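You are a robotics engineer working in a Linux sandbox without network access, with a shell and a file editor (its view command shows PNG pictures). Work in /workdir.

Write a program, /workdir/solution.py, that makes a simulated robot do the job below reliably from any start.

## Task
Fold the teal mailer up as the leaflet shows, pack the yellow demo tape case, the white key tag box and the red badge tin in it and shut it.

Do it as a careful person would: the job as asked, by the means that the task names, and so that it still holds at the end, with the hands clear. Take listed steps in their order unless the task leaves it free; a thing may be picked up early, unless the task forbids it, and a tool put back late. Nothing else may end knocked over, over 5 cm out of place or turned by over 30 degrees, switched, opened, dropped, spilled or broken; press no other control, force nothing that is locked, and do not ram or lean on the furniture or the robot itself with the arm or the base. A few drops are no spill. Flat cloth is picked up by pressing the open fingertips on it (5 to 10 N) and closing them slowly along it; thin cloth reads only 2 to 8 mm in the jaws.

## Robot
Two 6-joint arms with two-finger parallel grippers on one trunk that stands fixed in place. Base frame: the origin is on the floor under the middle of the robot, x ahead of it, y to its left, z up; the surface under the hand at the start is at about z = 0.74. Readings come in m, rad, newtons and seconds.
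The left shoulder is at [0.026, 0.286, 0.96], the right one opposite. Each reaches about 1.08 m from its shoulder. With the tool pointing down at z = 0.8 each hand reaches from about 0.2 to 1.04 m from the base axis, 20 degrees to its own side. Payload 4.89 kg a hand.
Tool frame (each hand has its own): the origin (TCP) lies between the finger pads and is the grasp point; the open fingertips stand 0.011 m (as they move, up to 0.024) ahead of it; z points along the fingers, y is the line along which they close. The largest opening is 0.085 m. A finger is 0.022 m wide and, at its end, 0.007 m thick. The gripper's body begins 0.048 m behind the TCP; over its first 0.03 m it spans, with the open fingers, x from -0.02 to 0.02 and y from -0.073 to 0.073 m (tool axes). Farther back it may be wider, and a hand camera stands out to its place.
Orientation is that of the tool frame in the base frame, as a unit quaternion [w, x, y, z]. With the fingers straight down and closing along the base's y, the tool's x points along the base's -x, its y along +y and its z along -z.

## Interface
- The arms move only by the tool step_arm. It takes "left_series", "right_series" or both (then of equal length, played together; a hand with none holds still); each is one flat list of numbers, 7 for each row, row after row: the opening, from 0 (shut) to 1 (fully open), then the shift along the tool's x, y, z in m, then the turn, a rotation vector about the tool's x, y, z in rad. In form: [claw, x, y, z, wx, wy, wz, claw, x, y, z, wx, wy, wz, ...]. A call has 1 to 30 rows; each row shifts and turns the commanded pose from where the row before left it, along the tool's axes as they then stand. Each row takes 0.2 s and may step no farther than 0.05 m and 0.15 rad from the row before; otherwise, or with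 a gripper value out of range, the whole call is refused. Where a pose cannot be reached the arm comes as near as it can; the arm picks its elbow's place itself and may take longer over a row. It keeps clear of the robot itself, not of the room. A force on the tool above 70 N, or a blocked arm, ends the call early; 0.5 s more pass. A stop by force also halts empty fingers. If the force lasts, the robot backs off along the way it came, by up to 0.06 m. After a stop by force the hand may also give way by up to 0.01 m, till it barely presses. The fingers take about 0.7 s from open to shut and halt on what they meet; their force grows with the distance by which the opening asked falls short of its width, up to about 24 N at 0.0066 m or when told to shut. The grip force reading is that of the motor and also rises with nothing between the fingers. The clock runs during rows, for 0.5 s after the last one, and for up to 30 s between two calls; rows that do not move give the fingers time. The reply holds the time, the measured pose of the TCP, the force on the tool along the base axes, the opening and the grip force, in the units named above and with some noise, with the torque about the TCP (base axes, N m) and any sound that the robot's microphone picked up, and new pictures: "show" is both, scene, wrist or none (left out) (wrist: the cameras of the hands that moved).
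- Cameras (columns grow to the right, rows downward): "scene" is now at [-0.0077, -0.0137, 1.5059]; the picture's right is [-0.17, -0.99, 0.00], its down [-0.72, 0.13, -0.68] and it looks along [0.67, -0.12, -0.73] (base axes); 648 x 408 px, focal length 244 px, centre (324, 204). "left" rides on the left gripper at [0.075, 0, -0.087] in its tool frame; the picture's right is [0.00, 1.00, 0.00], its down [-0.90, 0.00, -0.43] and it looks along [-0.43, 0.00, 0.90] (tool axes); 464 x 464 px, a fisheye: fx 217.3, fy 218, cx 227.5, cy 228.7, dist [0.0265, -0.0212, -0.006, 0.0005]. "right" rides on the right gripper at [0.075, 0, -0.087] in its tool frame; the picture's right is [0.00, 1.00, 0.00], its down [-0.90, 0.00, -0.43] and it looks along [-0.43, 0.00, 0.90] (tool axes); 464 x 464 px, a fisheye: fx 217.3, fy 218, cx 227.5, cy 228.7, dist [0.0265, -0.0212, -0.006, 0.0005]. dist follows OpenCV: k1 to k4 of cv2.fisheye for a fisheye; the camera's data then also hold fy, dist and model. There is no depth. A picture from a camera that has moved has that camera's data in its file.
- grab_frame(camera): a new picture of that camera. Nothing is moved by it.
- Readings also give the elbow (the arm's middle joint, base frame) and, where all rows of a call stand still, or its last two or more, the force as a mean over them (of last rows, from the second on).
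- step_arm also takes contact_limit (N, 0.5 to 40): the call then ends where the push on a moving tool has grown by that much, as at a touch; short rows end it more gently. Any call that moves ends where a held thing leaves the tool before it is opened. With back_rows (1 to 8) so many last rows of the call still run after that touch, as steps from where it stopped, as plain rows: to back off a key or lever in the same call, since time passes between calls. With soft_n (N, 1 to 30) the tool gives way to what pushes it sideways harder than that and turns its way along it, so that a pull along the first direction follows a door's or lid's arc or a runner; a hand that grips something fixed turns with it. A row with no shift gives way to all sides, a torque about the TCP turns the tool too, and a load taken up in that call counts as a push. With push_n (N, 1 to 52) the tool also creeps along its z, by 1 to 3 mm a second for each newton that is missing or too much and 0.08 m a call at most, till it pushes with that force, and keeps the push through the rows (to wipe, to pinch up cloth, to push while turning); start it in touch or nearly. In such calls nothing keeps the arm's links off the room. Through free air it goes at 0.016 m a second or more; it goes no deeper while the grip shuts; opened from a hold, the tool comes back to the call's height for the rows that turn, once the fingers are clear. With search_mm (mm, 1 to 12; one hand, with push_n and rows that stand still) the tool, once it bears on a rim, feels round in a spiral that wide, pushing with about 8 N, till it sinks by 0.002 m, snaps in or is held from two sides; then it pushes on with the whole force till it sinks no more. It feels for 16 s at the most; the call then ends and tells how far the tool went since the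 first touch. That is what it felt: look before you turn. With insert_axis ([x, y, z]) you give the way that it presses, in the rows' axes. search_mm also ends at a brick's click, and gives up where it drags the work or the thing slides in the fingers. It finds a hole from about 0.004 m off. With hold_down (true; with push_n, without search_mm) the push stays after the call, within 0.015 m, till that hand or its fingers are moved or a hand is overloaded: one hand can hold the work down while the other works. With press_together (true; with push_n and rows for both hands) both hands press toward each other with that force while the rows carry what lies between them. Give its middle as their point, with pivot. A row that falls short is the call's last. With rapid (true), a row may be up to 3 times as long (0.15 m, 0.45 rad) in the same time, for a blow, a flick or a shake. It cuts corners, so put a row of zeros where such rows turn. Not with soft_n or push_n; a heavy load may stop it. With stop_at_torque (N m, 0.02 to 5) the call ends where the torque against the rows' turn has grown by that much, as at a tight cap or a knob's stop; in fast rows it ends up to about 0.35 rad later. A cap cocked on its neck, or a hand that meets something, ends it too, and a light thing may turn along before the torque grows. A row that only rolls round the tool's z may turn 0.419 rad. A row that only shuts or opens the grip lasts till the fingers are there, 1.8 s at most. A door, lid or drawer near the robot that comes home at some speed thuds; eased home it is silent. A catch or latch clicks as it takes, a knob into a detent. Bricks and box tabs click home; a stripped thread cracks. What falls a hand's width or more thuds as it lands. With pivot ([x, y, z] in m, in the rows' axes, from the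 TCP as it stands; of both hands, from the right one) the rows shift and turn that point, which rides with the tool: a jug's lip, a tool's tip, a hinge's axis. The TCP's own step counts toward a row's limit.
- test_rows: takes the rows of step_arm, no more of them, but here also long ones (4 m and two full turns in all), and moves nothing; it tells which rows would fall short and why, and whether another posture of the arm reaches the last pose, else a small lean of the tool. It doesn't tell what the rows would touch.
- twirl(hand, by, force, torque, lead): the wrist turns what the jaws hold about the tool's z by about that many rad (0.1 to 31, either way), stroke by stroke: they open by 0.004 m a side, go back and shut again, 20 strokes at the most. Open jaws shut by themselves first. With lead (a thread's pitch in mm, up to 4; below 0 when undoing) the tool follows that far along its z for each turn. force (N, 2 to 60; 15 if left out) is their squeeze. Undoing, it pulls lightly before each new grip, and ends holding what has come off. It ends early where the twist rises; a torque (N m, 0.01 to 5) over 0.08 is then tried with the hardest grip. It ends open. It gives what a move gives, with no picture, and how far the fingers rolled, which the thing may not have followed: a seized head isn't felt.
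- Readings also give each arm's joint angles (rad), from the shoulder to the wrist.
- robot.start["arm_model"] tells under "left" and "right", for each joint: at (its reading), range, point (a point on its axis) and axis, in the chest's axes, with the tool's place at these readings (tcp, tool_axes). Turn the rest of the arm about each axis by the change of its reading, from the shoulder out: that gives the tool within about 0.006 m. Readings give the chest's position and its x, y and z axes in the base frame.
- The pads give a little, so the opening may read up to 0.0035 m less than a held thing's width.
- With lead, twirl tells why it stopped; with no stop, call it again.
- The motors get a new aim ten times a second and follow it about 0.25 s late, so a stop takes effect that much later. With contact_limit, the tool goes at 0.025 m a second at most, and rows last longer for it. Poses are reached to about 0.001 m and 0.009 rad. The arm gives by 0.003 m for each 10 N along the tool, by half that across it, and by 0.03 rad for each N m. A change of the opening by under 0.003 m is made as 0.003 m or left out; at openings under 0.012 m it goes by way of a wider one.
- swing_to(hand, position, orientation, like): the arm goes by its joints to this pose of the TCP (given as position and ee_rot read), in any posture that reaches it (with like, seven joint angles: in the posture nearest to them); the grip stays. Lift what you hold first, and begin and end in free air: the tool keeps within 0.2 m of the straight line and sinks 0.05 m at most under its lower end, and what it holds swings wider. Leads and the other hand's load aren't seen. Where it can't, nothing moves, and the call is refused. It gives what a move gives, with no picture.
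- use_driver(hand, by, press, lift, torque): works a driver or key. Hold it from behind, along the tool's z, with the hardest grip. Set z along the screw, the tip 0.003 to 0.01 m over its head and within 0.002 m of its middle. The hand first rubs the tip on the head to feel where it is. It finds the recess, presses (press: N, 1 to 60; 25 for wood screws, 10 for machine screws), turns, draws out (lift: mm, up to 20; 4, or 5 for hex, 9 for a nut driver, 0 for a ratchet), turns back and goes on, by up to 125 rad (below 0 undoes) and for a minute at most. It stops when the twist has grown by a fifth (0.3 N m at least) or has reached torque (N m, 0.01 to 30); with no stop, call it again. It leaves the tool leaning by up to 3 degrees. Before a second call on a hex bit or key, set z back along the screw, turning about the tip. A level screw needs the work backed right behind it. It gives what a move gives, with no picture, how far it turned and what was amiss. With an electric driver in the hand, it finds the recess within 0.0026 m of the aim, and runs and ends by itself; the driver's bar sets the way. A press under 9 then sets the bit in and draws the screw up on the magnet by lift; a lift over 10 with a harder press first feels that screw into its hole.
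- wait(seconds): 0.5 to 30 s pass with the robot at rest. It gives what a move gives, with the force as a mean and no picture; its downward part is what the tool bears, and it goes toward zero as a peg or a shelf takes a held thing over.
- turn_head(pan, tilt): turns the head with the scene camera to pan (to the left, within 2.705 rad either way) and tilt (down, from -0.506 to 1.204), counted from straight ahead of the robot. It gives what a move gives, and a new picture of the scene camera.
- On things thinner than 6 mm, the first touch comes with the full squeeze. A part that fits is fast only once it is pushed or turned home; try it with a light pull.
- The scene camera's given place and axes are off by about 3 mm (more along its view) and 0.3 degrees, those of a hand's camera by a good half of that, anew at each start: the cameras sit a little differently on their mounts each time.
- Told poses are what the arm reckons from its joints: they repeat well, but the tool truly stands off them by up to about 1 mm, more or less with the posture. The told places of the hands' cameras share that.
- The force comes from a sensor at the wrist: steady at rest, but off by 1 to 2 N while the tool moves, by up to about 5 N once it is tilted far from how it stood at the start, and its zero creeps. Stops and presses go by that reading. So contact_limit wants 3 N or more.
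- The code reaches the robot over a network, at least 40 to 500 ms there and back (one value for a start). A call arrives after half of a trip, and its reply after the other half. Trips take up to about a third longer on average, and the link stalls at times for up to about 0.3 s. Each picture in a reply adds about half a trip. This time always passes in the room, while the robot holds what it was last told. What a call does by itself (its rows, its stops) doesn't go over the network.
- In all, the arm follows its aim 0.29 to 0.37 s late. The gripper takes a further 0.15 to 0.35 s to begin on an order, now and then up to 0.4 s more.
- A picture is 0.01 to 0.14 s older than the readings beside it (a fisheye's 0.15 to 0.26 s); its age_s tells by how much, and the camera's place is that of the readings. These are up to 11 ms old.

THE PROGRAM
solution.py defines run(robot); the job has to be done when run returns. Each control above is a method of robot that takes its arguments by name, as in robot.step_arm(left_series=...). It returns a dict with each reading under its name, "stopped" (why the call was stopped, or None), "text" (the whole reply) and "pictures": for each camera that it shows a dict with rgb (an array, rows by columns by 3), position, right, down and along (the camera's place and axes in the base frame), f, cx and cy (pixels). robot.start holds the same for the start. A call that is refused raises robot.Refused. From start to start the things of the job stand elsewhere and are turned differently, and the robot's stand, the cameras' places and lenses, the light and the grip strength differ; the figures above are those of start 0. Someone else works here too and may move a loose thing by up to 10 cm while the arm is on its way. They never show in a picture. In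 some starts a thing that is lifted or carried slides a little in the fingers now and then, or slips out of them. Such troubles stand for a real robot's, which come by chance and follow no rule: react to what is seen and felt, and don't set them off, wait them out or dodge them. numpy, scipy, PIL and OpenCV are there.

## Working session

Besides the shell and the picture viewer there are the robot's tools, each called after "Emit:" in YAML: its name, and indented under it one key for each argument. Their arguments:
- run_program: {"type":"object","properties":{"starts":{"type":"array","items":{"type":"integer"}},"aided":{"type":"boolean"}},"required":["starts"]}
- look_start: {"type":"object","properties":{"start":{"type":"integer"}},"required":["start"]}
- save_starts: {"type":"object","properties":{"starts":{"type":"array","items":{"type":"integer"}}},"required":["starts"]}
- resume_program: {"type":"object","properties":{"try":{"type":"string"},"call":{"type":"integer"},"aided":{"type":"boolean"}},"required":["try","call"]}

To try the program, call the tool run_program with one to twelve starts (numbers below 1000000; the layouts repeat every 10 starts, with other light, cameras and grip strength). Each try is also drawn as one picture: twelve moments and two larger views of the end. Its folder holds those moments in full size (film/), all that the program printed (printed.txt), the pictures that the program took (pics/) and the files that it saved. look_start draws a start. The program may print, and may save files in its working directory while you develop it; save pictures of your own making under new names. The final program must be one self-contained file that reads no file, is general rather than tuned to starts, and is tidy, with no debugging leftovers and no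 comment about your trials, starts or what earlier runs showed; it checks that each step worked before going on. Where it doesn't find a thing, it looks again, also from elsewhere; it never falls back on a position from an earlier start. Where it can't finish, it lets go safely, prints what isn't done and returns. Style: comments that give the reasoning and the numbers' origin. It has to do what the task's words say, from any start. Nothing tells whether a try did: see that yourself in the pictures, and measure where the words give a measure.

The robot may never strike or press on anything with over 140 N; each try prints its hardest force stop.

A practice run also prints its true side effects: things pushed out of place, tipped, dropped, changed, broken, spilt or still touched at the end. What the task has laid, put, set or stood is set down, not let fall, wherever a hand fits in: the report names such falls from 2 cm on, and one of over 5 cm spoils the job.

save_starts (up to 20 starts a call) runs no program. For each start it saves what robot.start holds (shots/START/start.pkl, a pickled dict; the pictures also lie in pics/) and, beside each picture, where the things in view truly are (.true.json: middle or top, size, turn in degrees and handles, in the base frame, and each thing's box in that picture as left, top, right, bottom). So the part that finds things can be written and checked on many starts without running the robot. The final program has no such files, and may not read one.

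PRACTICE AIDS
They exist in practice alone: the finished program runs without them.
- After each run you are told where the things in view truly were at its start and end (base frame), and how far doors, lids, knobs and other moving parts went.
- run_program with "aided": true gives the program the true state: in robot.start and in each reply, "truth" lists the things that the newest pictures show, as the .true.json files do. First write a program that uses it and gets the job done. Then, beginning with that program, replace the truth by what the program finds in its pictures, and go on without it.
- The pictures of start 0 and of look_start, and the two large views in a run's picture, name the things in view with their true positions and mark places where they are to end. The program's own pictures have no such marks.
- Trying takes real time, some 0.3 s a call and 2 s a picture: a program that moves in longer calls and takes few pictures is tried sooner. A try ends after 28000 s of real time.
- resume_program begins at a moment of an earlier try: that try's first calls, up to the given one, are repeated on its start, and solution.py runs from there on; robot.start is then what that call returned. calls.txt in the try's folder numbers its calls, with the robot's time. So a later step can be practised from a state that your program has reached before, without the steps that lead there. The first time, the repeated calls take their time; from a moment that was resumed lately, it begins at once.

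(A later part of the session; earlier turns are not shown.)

```bash
cd /workdir && cat steps.py; cat bak/sol_full.py
```

```text
from lib import *
IN=38
def target(g):
    b=g.T.get('order board') or {'centre':A(g.T['red badge tin']['centre'])-[0.01,0,0]}
    ex=round((b['centre'][0]-0.2)/0.05)*0.05
    return (ex+IN/1000,b['centre'][1]-0.07-0.244-0.03)
AX={'left':A([0.06,0.42]),'right':A([0.06,-0.42])}
def settruth(g,c=None,yaw=None):
    if g.fake and c is not None: g.T['teal mailer']=dict(g.T['teal mailer'],centre=list(c),yaw=yaw)
    t=g.T['teal mailer']; g.frame(t['centre'],t['yaw'])
def touch(g,h,p,R,op=0,above=12,low=-4):
    g.go(**{h:[((p[0],p[1],above),R,op)]},quiet=True)
    g.go(**{h:[((p[0],p[1],low),R,op)]},step=2,contact_limit=3.5,quiet=True)
    return g.tip(h)[2] if not g.fake else 0
def drag(g):
    settruth(g); c1=A(target(g))
    def world(c,yaw,p): return A(c[:2])+rot('z',yaw)[:2,:2]@A(p)/1000
    for k in range(3):
        t=g.T['teal mailer']; c0=A(t['centre'][:2]); y0=t['yaw']
        L=world(c0,y0,(-162,79)); far=np.linalg.norm(L-AX['left'])-0.935
        if far<0: break
        R=ori(-90,12,-80)
        g.go(right=[((-162,79,90),R,0)])
        z=touch(g,'right',(-162,79),R)-0.5
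        Lt=world(c1,-90,(-155,72)); d=unit(Lt-L)*min(far*1.3+0.02,np.linalg.norm(Lt-L)-0.03)
        db=g.B[:2,:2].T@d*1000
        r=A([146,-15.]); turn=-np.degrees((r[0]*db[1]-r[1]*db[0])/(140**2+r@r))
        g.go(right=[((-155,72,z),R),((-155+db[0],72+db[1],z),rot('z',turn)@R)],step=10)
        g.go(right=[((-159+db[0],76+db[1],z+3),rot('z',turn)@R),((-159+db[0],76+db[1],90),rot('z',turn)@R),((0,100,130),ori(-90))])
        g.look(['right'],only=['x'],tag='turn %.0f'%turn)
        settruth(g,world(L+d,y0+turn,(162,-79)),y0+turn)
    Rl=ori(-90,6,-90); Rr=ori(-90)
    g.go(left=[((-162,79,110),Rl,0)],right=[((162,79,110),Rr,0)])
    zl=touch(g,'left',(-162,79),Rl)-0.5; zr=touch(g,'right',(162,79),Rr)-0.5
    print('table',zl,zr)
    Ls=[];Rs=[]
    for t in np.linspace(0,1,9):
        a=y0+(-90-y0)*min(1,t*1.3); c=c0+(c1-c0)*t
        M=rot('z',a-y0); o=g.B.T@A([*(c-c0),0])*1000
        Ls.append((o+M@[-154.5,72,zl],M@Rl)); Rs.append((o+M@[154.5,71.5,zr],M@Rr))
    n=max(np.linalg.norm(Ls[2][0]-Ls[1][0]),np.linalg.norm(Rs[2][0]-Rs[1][0])); m=int(np.ceil(n/8))
    def dense(W): return [W[0]]*3+[(a[0]+(b[0]-a[0])*i/m,slerp(a[1],b[1],i/m)) for a,b in zip(W,W[1:]) for i in range(1,m+1)]
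    g.go(left=dense(Ls),right=dense(Rs),still=2)
    g.frame(c1,-90)
    g.go(left=[((-159,77,zl+2),Rl),((-159,77,110),Rl)],right=[((159,77,zr+2),Rr),((159,77,110),Rr)])
    g.look(['right'],only=['x'])
    t=g.T['teal mailer']
    if not g.fake:
        assert np.linalg.norm(A(t['centre'][:2])-c1)<0.006 and abs(t['yaw']+90)<2
        g.frame_truth()
def bw(a,r,u,R,off=0):
    n=A([0,sn(a),-cs(a)]); P=A([u,59+r*cs(a),1.4+r*sn(a)])+n*(1.4+off)
    return against(P,n,R)
def fw(a,r,u,R,off=0):
    n=A([0,-sn(a),-cs(a)]); P=A([u,-59-r*cs(a),1.4+r*sn(a)])+n*(1.4+off)
    return against(P,n,R)

FRONT=(0,-1,0)
def back_wall(g,top=158):
    R0=aim((0.9,-0.03,0.43),(0,0,1)); R2=aim((0.45,0.35,0.82),(-1,0,0))
    Rl=aim((-0.25,-0.7,1),FRONT); Rs=aim((-0.25,-0.5,1),FRONT)
    g.go(left=[((-20,-115,110),Rs,0),((-20,-115,14),Rs,0)],right=[((125,280,120),R0,0),((110,280,18),R0,0)])
    g.go(left=[((-20,-115,-17),Rs,0)],step=4,still=2)
    g.go(right=[((45,280,18),R0,0)],step=12)
    g.go(left=[((-20,-115,14),Rs,0)],step=5)
    g.go(left=[((-20,-100,50),Rs,0),((10,-5,45),Rl,0)])
    g.press('left',(10,-5),Rl,0,32,above=22)
    def lift(a,r=218,u=45):
        R=slerp(R0,R2,(a-70)/45)
        return (bw(a,r,u,R),R)
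    g.go(right=[lift(a) for a in range(10,121,10)],step=15,still=6); g.look()
    g.go(right=[lift(a) for a in range(110,49,-10)],step=20)
    def over(a): return (bw(a,np.interp(a,(118,135,160),(70,64,48)),-15,R2),R2)
    Rh=aim((-0.35,-0.1,1),(-1,0,0))
    g.go(left=[((-30,-30,60),Rl),((-192,-3,45),Rh)])
    g.press('left',(-190,-3),Rh,0,38,above=18)
    g.go(right=[lift(a) for a in range(60,101,10)]+[lift(108,218,40),lift(114,190,30),lift(116,130,15),lift(118,70,-10)],step=15)
    g.go(right=[over(a) for a in (126,135,145,top)],step=5,still=2); g.look()
    g.r.wait(seconds=6); g.go(right=[over(top)]); g.look()
    g.go(right=[over(a) for a in (150,145,135,125,115)]+[((10,90,62),R2),((60,140,70),R2),((220,130,140),R2)],step=8); g.look()
def front_wall(g,top=158):
    F0=aim((-0.3,-0.65,1),FRONT); F1=aim((-0.3,-0.45,1),FRONT); F2=aim((-0.35,-0.25,1),FRONT)
    Rh=aim((0.35,-0.12,1),FRONT)
    g.go(left=[((-195,-5,60),g.Rb('left')),((-190,-100,120),aim((-0.3,-0.2,1),(-1,-1,0))),((-100,-160,80),F0),((-35,-160,40),F0)],right=[((260,60,140),aim((0.35,0,1),(-1,-1,0))),((240,-5,100),Rh,0)])
    g.go(right=[((90,0,50),Rh,0)])
    g.press('right',(58,2),Rh,0,30,above=20)
    g.go(left=[((-35,-150,-22),F0),((-35,-126,-24),F0)],step=15)
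    def lift(a):
        R=slerp(F0,F1,(a-40)/50); return (fw(a,58,-30,R,max(0,55-a)/3.5),R)
    g.go(left=[lift(a) for a in range(0,101,10)],step=8,still=3); g.look()
    g.go(left=[lift(a) for a in range(90,39,-10)],step=10)
    g.go(right=[((62,2,30),Rh),((190,-3,30),Rh)])
    g.press('right',(190,-3),Rh,0,38,above=18); g.look()
    def over(a):
        R=slerp(F1,F2,(a-90)/50); return (fw(a,np.interp(a,(90,118,135,160),(58,67,63,48)),-30,R),R)
    g.go(left=[lift(a) for a in range(50,91,10)],step=8)
    g.go(left=[over(a) for a in (100,110,118,126,135,145,top)],step=5,still=2); g.look()
    g.r.wait(seconds=6); g.go(left=[over(top)]); g.look()
    g.go(left=[over(a) for a in (150,145,135,125,110,95,80)]+[((-35,-115,70),F1),((-60,-115,120),F1)],step=8); g.look(['scene','right','left'])

def SU(h): return 1 if h=='right' else -1
def ear_path(su,sv,wall):
    """fingertip path round the ear's hinge; su: side, sv: -1 front, +1 back"""
    R=aim((su,0,0.95),FRONT)
    up=A([0,sv*cs(wall),sn(wall)]); inw=A([0,-sv*sn(wall),cs(wall)]); out=A([su,0,0.])
    def at(e,r=44,off=0):
        d=out*cs(e)+inw*sn(e); n=out*sn(e)-inw*cs(e)
        P=A([su*90.5,sv*59,1.4])+up*15+d*r+n*(1.4+off)
        return (against(P,n,R),R)
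    return R,at
def ears(g,h,top=152):
    su=SU(h)
    for sv in (-1,1):
        R,at=ear_path(su,sv,90 if sv<0 else 85); p=at(-36,44,8)[0]
        g.go(**{h:[((su*215,0,110),R,0),((su*200,p[1],80),R),(p,R)]})
        nm=['RL'[h=='left']+'FB'[sv>0]+'ear','FB'[sv>0]+'wall']
        g.go(**{h:[at(e) for e in range(-30,61,15)]},step=8); pass
        g.go(**{h:[at(e) for e in list(range(75,top-5,15))+[top]]},step=8); pass
        g.r.wait(seconds=6)
        g.go(**{h:[at(e) for e in range(top-15,70,-15)]+[((su*150,sv*15,50),R)]},step=12); g.look(['scene','left','right'])
    g.go(**{h:[((su*215,0,110),R,0)]})
def upright(g,h):
    su=SU(h); R=aim((su,0,0.95),FRONT)
    g.go(**{h:[((su*215,60,150),R,0),((su*195,150,145),R),((su*120,150,140),R)]})
    g.go(**{h:[((su*120,100,140),R)]},step=15)
    g.go(**{h:[((su*120,59,140),R)]},step=5,still=2); g.look(['scene','left','right'])
    g.go(**{h:[((su*120,80,140),R)]},step=3)
    g.go(**{h:[((su*130,100,140),R),((su*200,100,150),R),((su*220,0,140),R)]}); g.look(['scene','left','right'])
def grip_front(g,h):
    su=SU(h); R=aim((su*0.3,0,1),(su,0,0))
    g.go(**{h:[((su*75,-62,140),R,0.5),((su*45,-62,90),R,0.5),((su*33,-60,46),R,0.5)]})
    g.go(**{h:[((su*33,-59,46),R,0)]},still=4)
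    g.look(['scene','left','right'])
    if not g.fake: g.frame_truth()
def leave(g,h):
    su=SU(h)
    if g.held.get(h): g.release(h)
    p=g.tip(h,1); R=g.Rb(h); op=0
    if abs(p[1]+59)<12: op=0.4; g.go(**{h:[(p+[0,0,1],R,op)]},still=3)
    g.go(**{h:[(p-R[:,2]*70,R,op),((su*220,-20,140),R,op)]})
def side_wall(g,h):
    su=SU(h)
    def tool(lean): return aim((su*sn(lean),0,cs(lean)),FRONT)
    def lift(a,r,v):
        R=tool(52-a*0.08); n=A([su*sn(a),0,-cs(a)])
        return (against(A([su*(93.3+r*cs(a)),v,1.4+r*sn(a)])+n*1.4,n,R),R,0)
    def finger(u,w,lean,gap):
        """inner finger's pad edge at (u,w)"""
        R=tool(lean); return (A([su*(u+gap/2*cs(lean)),0,w-gap/2*sn(lean)]),R,gap/85)
    R=tool(52)
    g.go(**{h:[((su*275,-55,60),R,0),((su*262,-55,-24),R),((su*230,-52,-24),R)]},step=25)
    g.go(**{h:[lift(a,133,min(0,-45+max(0,a-20))) for a in range(0,91,10)]},step=10)
    g.go(**{h:[finger(82,132,45,0),finger(68,125,42,0),finger(52,112,38,0)]},step=8)
    g.go(**{h:[finger(52,112,38,x) for x in (15,30,45,60,68)]},step=8,still=2)
    g.go(**{h:[finger(39,94,30,68),finger(34,74,20,68)]},step=6)
    nm='RL'[su<0]; L=lambda: g.look([h],only=[nm+'in',nm+'top',nm+'out','Bwall'])
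    g.go(**{h:[finger(33,59,12,66),finger(37,45,5,60),finger(41,38,0,56)]},step=5); L()
    g.go(**{h:[finger(97-x,w,0,x) for x,w in ((52,33),(48,28),(44,24),(40,20),(36,17),(33,15))]},still=2); L()
    g.go(**{h:[finger(96-x,w,0,x) for x,w in ((28,16),(24,18),(20,20),(16,20),(12,19)) for _ in range(3)]})
    g.go(**{h:[finger(89.8,19,0,0)]},still=4); L()
    g.go(**{h:[finger(89.8-20,19,0,40)]},still=3); L()
    assert g.fake or g.ang(('right' if su>0 else 'left')+' inner wall')>85
    g.go(**{h:[finger(89.8-20,92,0,40)]})
    g.go(**{h:[finger(88.5,88,0,0)]},still=3)
    g.go(**{h:[finger(88.5,70,0,0)]},step=2,contact_limit=4)
    g.hold(h,20); L()
    g.release(h)
    g.go(**{h:[finger(89,110,0,0)]}); L()
def pull(g,h,dv):
    g.go(**{h:[(g.tip(h,1)+[0,dv,0],g.Rb(h))]},step=6,still=1)
    g.O=g.O+g.B@A([0,dv,0])/1000
    g.look(['scene','left','right'])
    if not g.fake: g.frame_truth()
def move_box(g,h):
    c=A([0.685,target(g)[1]+0.11,0.74])
    d=g.B.T@(c-g.O)*1000; p=g.tip(h,1); R=g.Rb(h)
    g.go(**{h:[(p+[0,min(d[1],80),0],R),(p+d,R)]},step=12,still=2)
    g.O=c; g.look(['scene',h],only=['x'])
    if not g.fake: g.frame_truth()
    p=g.tip(h,1)
    g.go(**{h:[(p,R,0.4)]},still=3)
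    g.go(**{h:[(p-R[:,2]*70,R,0.4)]})
def loc(g,name):
    t=g.T[name]; return g.B.T@(A(t['centre'])-g.O)*1000, t['yaw']-np.degrees(np.arctan2(g.B[1,0],g.B[0,0]))
def wrap(a,lo,span=180): return (a-lo)%span+lo
def pack(g):
    h='left'; g.carry=True
    def show(n):
        g.look([h,'scene'],only=['x']); p,a=loc(g,n); print('   ',n,p,round(a),'tilt',g.T[n]['tilt'])
    def one(n,Rp,width,zt,spot,Rs,floor):
        p,_=loc(g,n); op=min(1,(width+24)/85)
        g.go(left=[((-240,-20,150),slerp(g.Rb(h),Rp,0.5),op),(A((p[0],p[1],9+zt))-Rp[:,2]*(100-zt),Rp,op)])
        g.go(left=[((p[0],p[1],9+zt),Rp,op)],step=15,still=1)
        g.go(left=[((p[0],p[1],9+zt),Rp,width/85)])
        k=(tipz(0)-tipz(width/85))*Rp[:,2]
        g.go(left=[(A((p[0],p[1],9+zt))+k,Rp,0)],still=3)
        k2=(tipz(0)-tipz(width/85))*Rs[:,2]
        g.go(left=[(A((p[0],p[1],50+zt))+k,Rp)],step=20); show(n)
        up=A((spot[0],spot[1]-12*(zt<10),floor+zt+100))
        g.go(left=[(A((-240,min(0,up[1]),110+zt))+k2,Rs),(up+k2,Rs)],step=30); show(n)
        g.go(left=[(A((spot[0],spot[1],floor+zt+8))+k2,Rs)],step=12)
        g.go(left=[(A((spot[0],spot[1],floor+zt-6))+k2,Rs)],step=2,contact_limit=3)
        q=g.tip(h,1)-k2; op=min(1,(width+9)/85)
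        g.go(left=[(q,Rs,op)],still=4)
        g.go(left=[(q-Rs[:,2]*(100-zt*0.6),Rs,op)],step=15); show(n)
    n='yellow demo tape case'; a=wrap(loc(g,n)[1],-270)
    one(n,ori(a,16,a),17,49,(0,-27),ori(-180,16,-180),2.8)
    n='white key tag box'; a=wrap(loc(g,n)[1]+90,-190)
    one(n,ori(a,8,a),74,4,(0,22),ori(-90,8,-90),2.8)
    one('red badge tin',ori(-90,8,-90),54,4,(0,22),ori(-90,8,-90),19.8)
    g.carry=False
def preload(g,n):
    import json
    for c in ('scene','left','right'):
        for t in json.load(open(f'/workdir/shots/{n}/pics/000_{c}.true.json'))['things']:
            if 'mailer' not in t['name']: g.T.setdefault(t['name'],t)
def hold_wall(g,h):
    su=SU(h); R=aim(along(15),FRONT); p=A([su*89.8,-30,50])
    g.go(**{h:[((su*200,-50,150),R,0.33),(p-R[:,2]*50,R,0.33)]})
    g.go(**{h:[(p,R,0.33)]},step=12)
    g.go(**{h:[(p,R,0)]},still=4); g.look(['scene'],only=['x'])
def off_wall(g,h):
    su=SU(h); R=g.Rb(h); p=g.tip(h,1)
    g.go(**{h:[(p,R,0.3)]},still=3)
    g.go(**{h:[(p-R[:,2]*50,R),((su*220,-50,150),R)]},step=25)
def wing_path(su):
    R=aim((su*sn(60),0,cs(60)),FRONT)
    def at(e,r=45,off=0):
        d=A([su*cs(e),-sn(e),0]); n=A([su*sn(e),cs(e),0])
        return (against(A([su*82,59,118])+d*r+n*(1.4+off),n,R),R)
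    return R,at
def wing(g,h,top=158):
    su=SU(h); R,at=wing_path(su); p=at(-5,45,8)[0]; nm='RL'[su<0]+'wing'
    g.go(**{h:[((su*230,0,150),R,0),((su*210,p[1],140),R),(p,R)]})
    g.go(**{h:[at(e) for e in (0,15,30)]},step=6); g.look(['scene'],only=[nm,'lid'])
    g.go(**{h:[at(e) for e in list(range(45,top-5,15))+[top]]},step=8,still=2); g.look(['scene'],only=[nm,'lid'])
    g.r.wait(seconds=6)
    g.go(**{h:[at(e) for e in range(top-15,70,-15)]+[((su*150,10,130),R),((su*220,-20,150),R)]},step=10); g.look(['scene',h],only=[nm,'lid'])
def along(t): return A([0,-sn(t),cs(t)])
def outer(t): return A([0,cs(t),sn(t)])
def corner(l): return A([0,59,72.7])+114.7*along(l)
def flap_pose(su,l,f,r=42,op=0): return (corner(l)+r*along(l+f)+[su*40,0,0],aim(along(l+f),(su,0,0)),op)
def flap(g,h,top=80):
    su=SU(h); P=lambda *a: flap_pose(su,*a)
    g.go(**{h:[((su*200,-20,290),P(0,0)[1],0.45),P(0,0,105,0.45)]})
    g.go(**{h:[P(0,0,42,0.45)]},step=15)
    g.go(**{h:[P(0,0)]},still=4); g.look(['scene'],only=['flap','lid'])
    g.go(**{h:[P(0,f) for f in range(5,top+1,5)]},still=1); g.look(['scene'],only=['flap','lid'])
    g.r.wait(seconds=4)
    g.go(**{h:[P(0,f) for f in range(top-5,39,-5)]})
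    g.go(**{h:[P(0,40,42,0.35)]},still=3)
    g.go(**{h:[P(0,40,100,0.35)]},step=15); g.look(['scene'],only=['flap','lid'])
def straddle(su,l,f,lean,r=45,slack=0,up=0):
    """near finger on the flap r from its crease, far finger `slack` off the lid"""
    R=aim(along(lean),(su,0,0)); y=outer(lean); n=outer(l+f)
    a=corner(l)+r*along(l+f)+1.4*n
    if y@n>0: a=a+n*7.5*(y@n)
    m=outer(l); gap=min(70,((corner(l)+1.4*m-a)@m)/(y@m)+slack)
    return (a+y*gap/2+[0,0,up],R,gap/85)
def lid_path(su):
    S=lambda *a,**k: straddle(su,*a,**k)
    bend=[S(l,f,0,slack=14) for l,f in ((2,40),(5,50),(7,60),(8,70),(8,80),(8,90),(8,100),(8,108))]+[S(9,113,0,slack=6),S(10,113,0)]
    close=[S(l,113,np.interp(l,(10,25,62),(0,0,27))) for l in range(14,63,3)]
    return S(0,40,0,slack=14,up=25),bend,close
def lid(g,h):
    o='left' if h=='right' else 'right'; su=SU(h); start,bend,close=lid_path(su); L=lambda: g.look(['scene',h],only=['flap','lid','Rwing','Lwing'])
    off_wall(g,o)
    g.go(**{h:[(start[0]+[0,-20,30],start[1],start[2]),start]})
    g.go(**{h:bend[:5]},step=6,still=1); L()
    g.go(**{h:bend[5:]},step=6,still=3); L()
    g.go(**{h:close[:6]},step=5,still=1); L()
    g.go(**{h:close[6:13]},step=5,still=1); L()
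    g.go(**{h:close[13:]},step=4,still=1); L()
    p,R,op=close[-1]; b=p+outer(27)*op*85/2
    def far(b,lean,gap=78): return (b-outer(lean)*gap/2,aim(along(lean),(su,0,0)),gap/85)
    g.go(**{h:[far(b,27,x) for x in np.linspace(op*85,78,6)]},still=2); L()
    g.go(**{h:[far(A([0,b[1]+3,77]),12)]},step=4,still=2); L()
    p=g.tip(h,1); R=aim((0,0,1),FRONT)
    g.go(**{h:[(p+[0,0,15],g.Rb(h)),(p+[0,0,70],g.Rb(h))]},step=12); L()
    g.go(**{h:[((0,-40,130),R,0),((0,-40,90),R,0)]})
    g.go(**{h:[((0,-40,68),R,0)]},step=2,contact_limit=10); L()
    g.r.wait(seconds=6); L()
    g.go(**{h:[((0,-40,85),R,0)]},step=4)
    g.go(**{h:[((0,-40,170),R,0)]}); L()
    g.r.wait(seconds=20); L()
import sys; sys.path.insert(0,'/workdir')
from steps import *
def run(robot):
    g=Rig(robot)
    drag(g); back_wall(g); front_wall(g)
    leave(g,'right'); grip_front(g,'left'); ears(g,'right')
    leave(g,'left'); grip_front(g,'right'); ears(g,'left')
    pull(g,'right',-20); upright(g,'left'); side_wall(g,'left')
    g.go(left=[((-220,-20,140),aim((-0.3,0,1),FRONT),0)])
    leave(g,'right'); grip_front(g,'left'); side_wall(g,'right')
    g.go(right=[((260,-20,160),aim((0.2,0,1),FRONT),0)])
    move_box(g,'left'); pack(g)
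    g.go(left=[((-200,-20,170),ori(-90),0)])
    hold_wall(g,'right'); wing(g,'left'); off_wall(g,'right')
    hold_wall(g,'left'); wing(g,'right'); flap(g,'right'); lid(g,'right')
```

```bash
cd /workdir && cat geo.py kin.py dry.py; cat tools/sheet.py; cat t3.py t4.py | head -120; cat solution.py
```

```text
import numpy as np
from kin import rod
A=np.array
TH=2.8
def mir(P,su=1,sv=1): return [(su*u,sv*v) for u,v in P]
EAR=[(90.5,62.5),(142,62.5),(146,66),(146,111.5),(121,126),(90.5,127)]
WING=[(82,134),(92,135),(105,141),(120,152),(133,166),(144,182),(144,215),(82,238)]
PAN={'base':(None,None,None,[(-93.3,-59),(93.3,-59),(93.3,59),(-93.3,59)]),
 'Fwall':('base',(0,-59),(0,-1),[(-90.5,-59),(90.5,-59),(90.5,-130),(-90.5,-130)]),
 'Bwall':('base',(0,59),(0,1),[(-90.5,59),(90.5,59),(90.5,130.3),(-90.5,130.3)]),
 'lid':('Bwall',(0,130.3),(0,1),[(-82,130.3),(82,130.3),(82,245),(-82,245)]),
 'flap':('lid',(0,245),(0,1),[(-77.5,245),(77.5,245),(77.5,293),(72.5,305),(60.5,310),(-60.5,310),(-72.5,305),(-77.5,293)])}
for S,s in (('R',1),('L',-1)):
    PAN[S+'Fear']=('Fwall',(s*90.5,0),(s,0),mir(EAR,s,-1))
    PAN[S+'Bear']=('Bwall',(s*90.5,0),(s,0),mir(EAR,s,1))
    PAN[S+'wing']=('lid',(s*82,0),(s,0),mir(WING,s))
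    PAN[S+'out']=('base',(s*93.3,0),(s,0),mir([(93.3,-60.5),(164.3,-60.5),(164.3,60.5),(93.3,60.5)],s))
    PAN[S+'top']=(S+'out',(s*164.3,0),(s,0),mir([(164.3,-55.5),(171.3,-55.5),(171.3,55.5),(164.3,55.5)],s))
    PAN[S+'in']=(S+'top',(s*171.3,0),(s,0),mir([(171.3,-55.5),(242,-53.3),(242,53.3),(171.3,55.5)],s))
def frames(ang):
    F={}
    for n,(par,p,d,P) in PAN.items():
        if par is None: F[n]=(np.eye(3),A([0,0,TH/2])); continue
        R=rod(A([d[1],-d[0],0.]),np.radians(ang.get(n,0))); p=A([*p,0.])
        Rp,tp=F[par]; F[n]=(Rp@R,tp+Rp@(p-R@p))
    return F
def sd(P,poly):
    poly=A(poly,float); a=poly; b=np.roll(poly,-1,0); e=b-a
    w=P[:,None,:2]-a; t=np.clip((w*e).sum(-1)/(e*e).sum(-1),0,1)
    d=np.linalg.norm(w-t[...,None]*e,axis=-1).min(1)
    cr=e[:,0]*w[...,1]-e[:,1]*w[...,0]; ins=(cr>=0).all(1)|(cr<=0).all(1)
    d=np.where(ins,-d,d); h=np.abs(P[:,2])-TH/2
    return np.where((d>0)&(h>0),np.hypot(d,h),np.maximum(d,h))
def tipz(g):
    y=-5.7+42.7*g
    return 11+np.sqrt(57.5**2-y*y)-44
def prism(poly,hx,st=3.):
    poly=A(poly,float); pts=[]
    for a,b in zip(poly,np.roll(poly,-1,0)):
        n=int(np.linalg.norm(b-a)/st)+1
        pts+=[a+(b-a)*i/n for i in range(n)]
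    pts=A(pts); xs=np.linspace(-hx,hx,int(2*hx/st)+2)
    return A([(x,*p) for x in xs for p in pts])
def link(a,b,r,hx):
    a=A(a);b=A(b);d=(b-a)/np.linalg.norm(b-a);n=A([-d[1],d[0]])
    return prism([a+r*n,b+r*n,b+r*d,b-r*n,a-r*n,a-r*d],hx)
def cyl(r,z0,z1,st=5):
    return A([(r*np.cos(t),r*np.sin(t),z) for t in np.arange(0,6.28,st/r) for z in np.arange(z0,z1+.1,st)])
_c={}
def grip(g):
    """surface points, relative to the middle of the fingertips, tool axes"""
    g=round(g,2)
    if g in _c: return _c[g]
    y=42.6*g; T=tipz(g); th=0.8*(1-g)
    de=(30.6+31.5*np.cos(th)+4.1*np.sin(th),54.9+31.5*np.sin(th)-4.1*np.cos(th)-138.4-T)
    half={'pad':prism([(y,0),(y+7.5,0),(y+7.5,-37.5),(y,-37.5)],11,2),
      'foll':prism([(y+7.5,-12),(y+13,-18),(y+15,-40),(y+30,-47),(y+30,-56),(y+2,-50),(y+2,-38)],12),
      'spring':link((13.2,-77.5-T),(y+7.7,-44.5),6,19.5),
      'coup':np.vstack([link((y+25.7,-51),de,6,13),link((30.6,-83.5-T),de,7,13)])}
    o={k:np.vstack([v,v*[1,-1,1]]) for k,v in half.items()}
    o['body']=np.vstack([prism([(-38,-63-T),(38,-63-T),(42,-95-T),(-42,-95-T)],30,4),cyl(39,-142-T,-88-T)])
    o['cam']=prism([(-22,-75-T),(22,-75-T),(22,-120-T),(-22,-120-T)],28,5)+[67,0,0]
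    o['wrist']=cyl(42,-300-T,-142-T,8)
    _c[g]=o; return o
def clear(p,R,g,ang,edge=-30,lim=6,other=None):
    F=frames(ang); out=[]
    for k,pts in grip(g).items():
        W=pts@R.T+A(p,float)
        for n,(Rp,tp) in F.items():
            L=(W-tp)@Rp; d=sd(L,PAN[n][3])
            if d.min()<lim: out.append('%s/%s %.0f'%(k,n,d.min()))
        d=np.maximum(W[:,2],edge-W[:,1]).min()
        if d<lim: out.append('%s/table %.0f'%(k,d))
    if other is not None:
        from scipy.spatial import cKDTree
        O=np.vstack(list(grip(other[2]).values()))@other[1].T+A(other[0],float)
        W=np.vstack(list(grip(g).values()))@R.T+A(p,float)
        d=cKDTree(O).query(W[::3])[0].min()
        if d<40: out.append('HANDS %.0f'%d)
    return out
def sweep(W,ang,edge=-38,lim=6,skip=(),n=6):
    from lib import slerp
    worst={}
    for j,(a,b) in enumerate(zip(W,W[1:] or W)):
        for t in np.linspace(0,1,n):
            ga=a[2] if len(a)>2 else 0; gb=b[2] if len(b)>2 else 0
            for c in clear(A(a[0])*(1-t)+A(b[0])*t,slerp(a[1],b[1],t),ga*(1-t)+gb*t,ang,edge,lim):
                k,d=c.split()
                if any(s in k for s in skip): continue
                if k not in worst or float(d)<worst[k][0]: worst[k]=(float(d),round(j+t,1))
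    return worst
import numpy as np, pickle
from scipy.spatial.transform import Rotation as Rot
A=np.array
def rod(a,t):
    K=A([[0,-a[2],a[1]],[a[2],0,-a[0]],[-a[1],a[0],0]])
    return np.eye(3)+np.sin(t)*K+(1-np.cos(t))*K@K
class Arm:
    def __init__(s,m):
        k=[0,1,3,4,5,6]
        s.at=A(m['at'])[k]; s.rg=A(m['range'])[k]; s.pt=A(m['point'])[k]+[0,0,0.96]; s.ax=A(m['axis'])[k]
        s.ax/=np.linalg.norm(s.ax,axis=1)[:,None]
        s.tcp=A(m['tcp'])+[0,0,0.96]; s.R=A(m['tool_axes']).T
    def fk(s,q):
        R=np.eye(3);t=np.zeros(3);P=[];X=[]
        for i in range(6):
            P.append(R@s.pt[i]+t);X.append(R@s.ax[i])
            Ri=rod(s.ax[i],q[i]-s.at[i])
            t=t+R@(s.pt[i]-Ri@s.pt[i]);R=R@Ri
        return R@s.tcp+t,R@s.R,A(P),A(X)
    def ik(s,p,R,q):
        q=A(q,float)
        for _ in range(40):
            p0,R0,P,X=s.fk(q)
            e=np.r_[p-p0,0.2*Rot.from_matrix(R@R0.T).as_rotvec()]
            if np.linalg.norm(e)<1e-4: return q,True
            J=np.vstack([np.cross(X,p0-P).T,0.2*X.T])
            dq=J.T@np.linalg.solve(J@J.T+1e-5*np.eye(6),e)
            q=np.clip(q+dq*min(1,0.3/np.abs(dq).max()),s.rg[:,0],s.rg[:,1])
        return q,False
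class Reach(Exception): pass
class Fake:
    """dry run: follows the rows kinematically and reports what is out of reach"""
    def __init__(s,start,truth=None):
        import json
        s.start=pickle.load(open(f'/workdir/shots/{start}/start.pkl','rb'))
        T={}
        for c in ('scene','left','right'):
            for t in json.load(open(f'/workdir/shots/{start}/pics/000_{c}.true.json'))['things']: T[t['name']]=t
        s.start['truth']=list(T.values())
        s.arm={h:Arm(s.start['arm_model'][h]) for h in ('left','right')}
        s.q={h:s.arm[h].at.copy() for h in s.arm}
        s.pose={h:s.arm[h].fk(s.q[h])[:2] for h in s.arm}
        s.g={h:1. for h in s.arm}; s.n=0; s.hist=[]
    def reply(s):
        r=dict(s.start); r['stopped']=None; r['text']=''
        for h in s.arm:
            p,R=s.pose[h]; q=Rot.from_matrix(R).as_quat()
            r[h+'_position']=list(p); r[h+'_ee_rot']=[q[3],*q[:3]]; r[h+'_finger_gap']=s.g[h]*0.085
            r[h+'_joint angles']=list(np.insert(s.q[h],2,0))
        return r
    def step_arm(s,left_series=None,right_series=None,**kw):
        s.n+=1
        S={h:A(v).reshape(-1,7) for h,v in (('left',left_series),('right',right_series)) if v}
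        bad={}
        for i in range(len(next(iter(S.values())))):
            for h,v in S.items():
                row=v[i]; p,R=s.pose[h]
                assert np.linalg.norm(row[1:4])<=0.05 and np.linalg.norm(row[4:])<=0.15,(s.n,row)
                s.pose[h]=(p+R@row[1:4],R@Rot.from_rotvec(row[4:]).as_matrix()); s.g[h]=row[0]
                s.q[h],ok=s.arm[h].ik(*s.pose[h],s.q[h])
                if not ok or s.q[h][2]<0.2 or abs(np.sin(s.q[h][4]))<0.2: bad.setdefault(h,(i,ok,np.round(s.q[h],2).tolist()))
            s.hist.append((s.n,i,{h:(s.q[h].copy(),*s.pose[h],s.g[h]) for h in s.arm}))
        if bad: raise Reach('call %d REACH %s'%(s.n,bad))
        return s.reply()
    def grab_frame(s,camera): s.n+=1; return s.reply()
    def wait(s,seconds): s.n+=1; return s.reply()
import sys,os,traceback; sys.path.insert(0,'/workdir')
import kin, solution
os.makedirs('/tmp/dry',exist_ok=True); os.chdir('/tmp/dry')
for s in sys.argv[1:] or range(10):
    if os.path.exists('log.txt'): os.remove('log.txt')
    try: solution.run(kin.Fake(int(s))); print(s,'ok',end='; ')
    except kin.Reach as e:
        tb=[f for f in traceback.extract_tb(e.__traceback__) if 'steps' in f.filename or 'solution' in f.filename]
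        print('\n',s,e,[(f.name,f.lineno) for f in tb])
import sys,glob; sys.path.insert(0,'/workdir/tools')
from vw import *
# sheet.py run pattern... : contact sheet; scene pictures are cropped round the mailer
run=sorted(glob.glob('/workdir/runs/'+sys.argv[1]+'*'))[-1]
fs=sorted(glob.glob(run+'/pics/*.png')); sel=sys.argv[2:]
if not sel: print([f.split('/')[-1][:-4] for f in fs]); sys.exit()
out=[]
for k in sel:
    if k.startswith('@'):
        i=[int(x) if x else None for x in k[1:].split(':')]
        out+=fs[slice(*i)] if len(i)>1 else [fs[i[0]]]
    else: out+=[f for f in fs if f.split('/')[-1].startswith(k)]
T=[]; S=464 if len(out)>2 else 640
for f in out:
    c=load(f); im=c['rgb']
    if 'scene' in f:
        st=int(run.split('start')[1].split('_')[0])%10
        P=np.array([[.58,.63,.48,.48,.63,.63,.48,.63,.53,.63][st]+0.05,[-.27,-.27,-.22,-.22,-.22,-.22,-.12,-.17,-.07,-.22][st],0.8])
        im=pin(c,40,S,P-c['position'])[:S,:S]
    else: im=cv2.resize(im,(S,S),interpolation=cv2.INTER_CUBIC)
    im=np.ascontiguousarray(im); cv2.putText(im,f.split('/')[-1][:-4],(5,20),0,0.6,(255,255,0),2); T.append(im)
n=min(3,len(T))
while len(T)%n: T.append(T[0]*0)
save('/workdir/pics/s.png',np.vstack([np.hstack(T[i:i+n]) for i in range(0,len(T),n)]))
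import sys,json,pickle,time,glob
exec(open('src/a_model.py').read()+open('src/b_vision.py').read())
np.set_printoptions(precision=1,suppress=True,linewidth=200)
for s in range(20):
  T={}
  for cn in ('scene','left','right'):
    for t in json.load(open(f'shots/{s}/pics/000_{cn}.true.json'))['things']: T[t['name']]=t
  st=pickle.load(open(f'shots/{s}/start.pkl','rb')); V={k:View(p) for k,p in st['pictures'].items()}
  t0=time.time(); f=search_blank(list(V.values()),740); t1=time.time()
  m=T['teal mailer']; err=lambda f: np.r_[f.origin-1000*vec(*m['centre'][:2],0.74),f.yaw-m['yaw']]
  g,_=fit_mailer([V['left'],V['right']],f,{},lift=True); t2=time.time()
  e=[find_table_edge(V[h],740) for h in ('left','right')]
  print(s,m['yaw'],err(f),err(g),'%.2f %.2f'%(mailer_match([V['left'],V['right']],g,{}),mailer_match([V['left'],V['right']],g.moved(10,0),{})),[(round(V[h].place[0]),None if x is None else (round(x.origin[0]),x.yaw)) for h,x in zip(('left','right'),e)],'t %.1f %.1f %.1f'%(t1-t0,t2-t1,time.time()-t2))
import sys,json,pickle,time,glob
exec(open('src/a_model.py').read()+open('src/b_vision.py').read())
np.set_printoptions(precision=0,suppress=True,linewidth=200)
for s in range(20):
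  T={}
  for k in (s,(s+10)%20):
   for cn in ('scene','left','right'):
    for t in json.load(open(f'shots/{k}/pics/000_{cn}.true.json'))['things']: T.setdefault(t['name'],t)
  st=pickle.load(open(f'shots/{s}/start.pkl','rb')); V={k:View(p) for k,p in st['pictures'].items()}
  c=1000*(vec(*T['order board']['centre']) if 'order board' in T else vec(*T['red badge tin']['centre'])-[0.01,0,0])
  b=find_board(V['left'],Frame(c[0]+10,c[1]+20,740,-90))
  print(s,None if b is None else np.r_[b.frame.origin[:2]-c[:2],b.frame.yaw+90],end=' | ')
  for th in THINGS:
    t0=time.time(); q,l=th.search([V['left']],Frame(c[0]+30,c[1],749,-90),(200,240)); t=T[th.name]
    print('%.2f'%q,l and (np.r_[l.frame.origin[:2]-1000*vec(*t['centre'][:2]),wrap(l.frame.yaw-t['yaw'],-90,180)*('tin' not in th.name)],l.size[2]),'%.1fs'%(time.time()-t0),end=' | ')
  print()
import sys; sys.path.insert(0,'/workdir')
from steps import *
def run(robot):
    g=Rig(robot); preload(g,8); g.look(['scene','left','right']); g.frame_truth()
    h='left'; su=-1; R=aim((0,0,1),FRONT); L=lambda: g.look([h,'scene'],only=['Lin','Ltop','Lout','Bwall','Fwall'])
    g.go(**{h:[((su*89.8,0,92),R,40/85)]}); L()
    g.go(**{h:[((su*88.5,0,88),R,0)]},still=3)
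    g.go(**{h:[((su*88.5,0,70),R,0)]},step=2,contact_limit=4)
    g.hold(h,20); L(); g.release(h); L()
```

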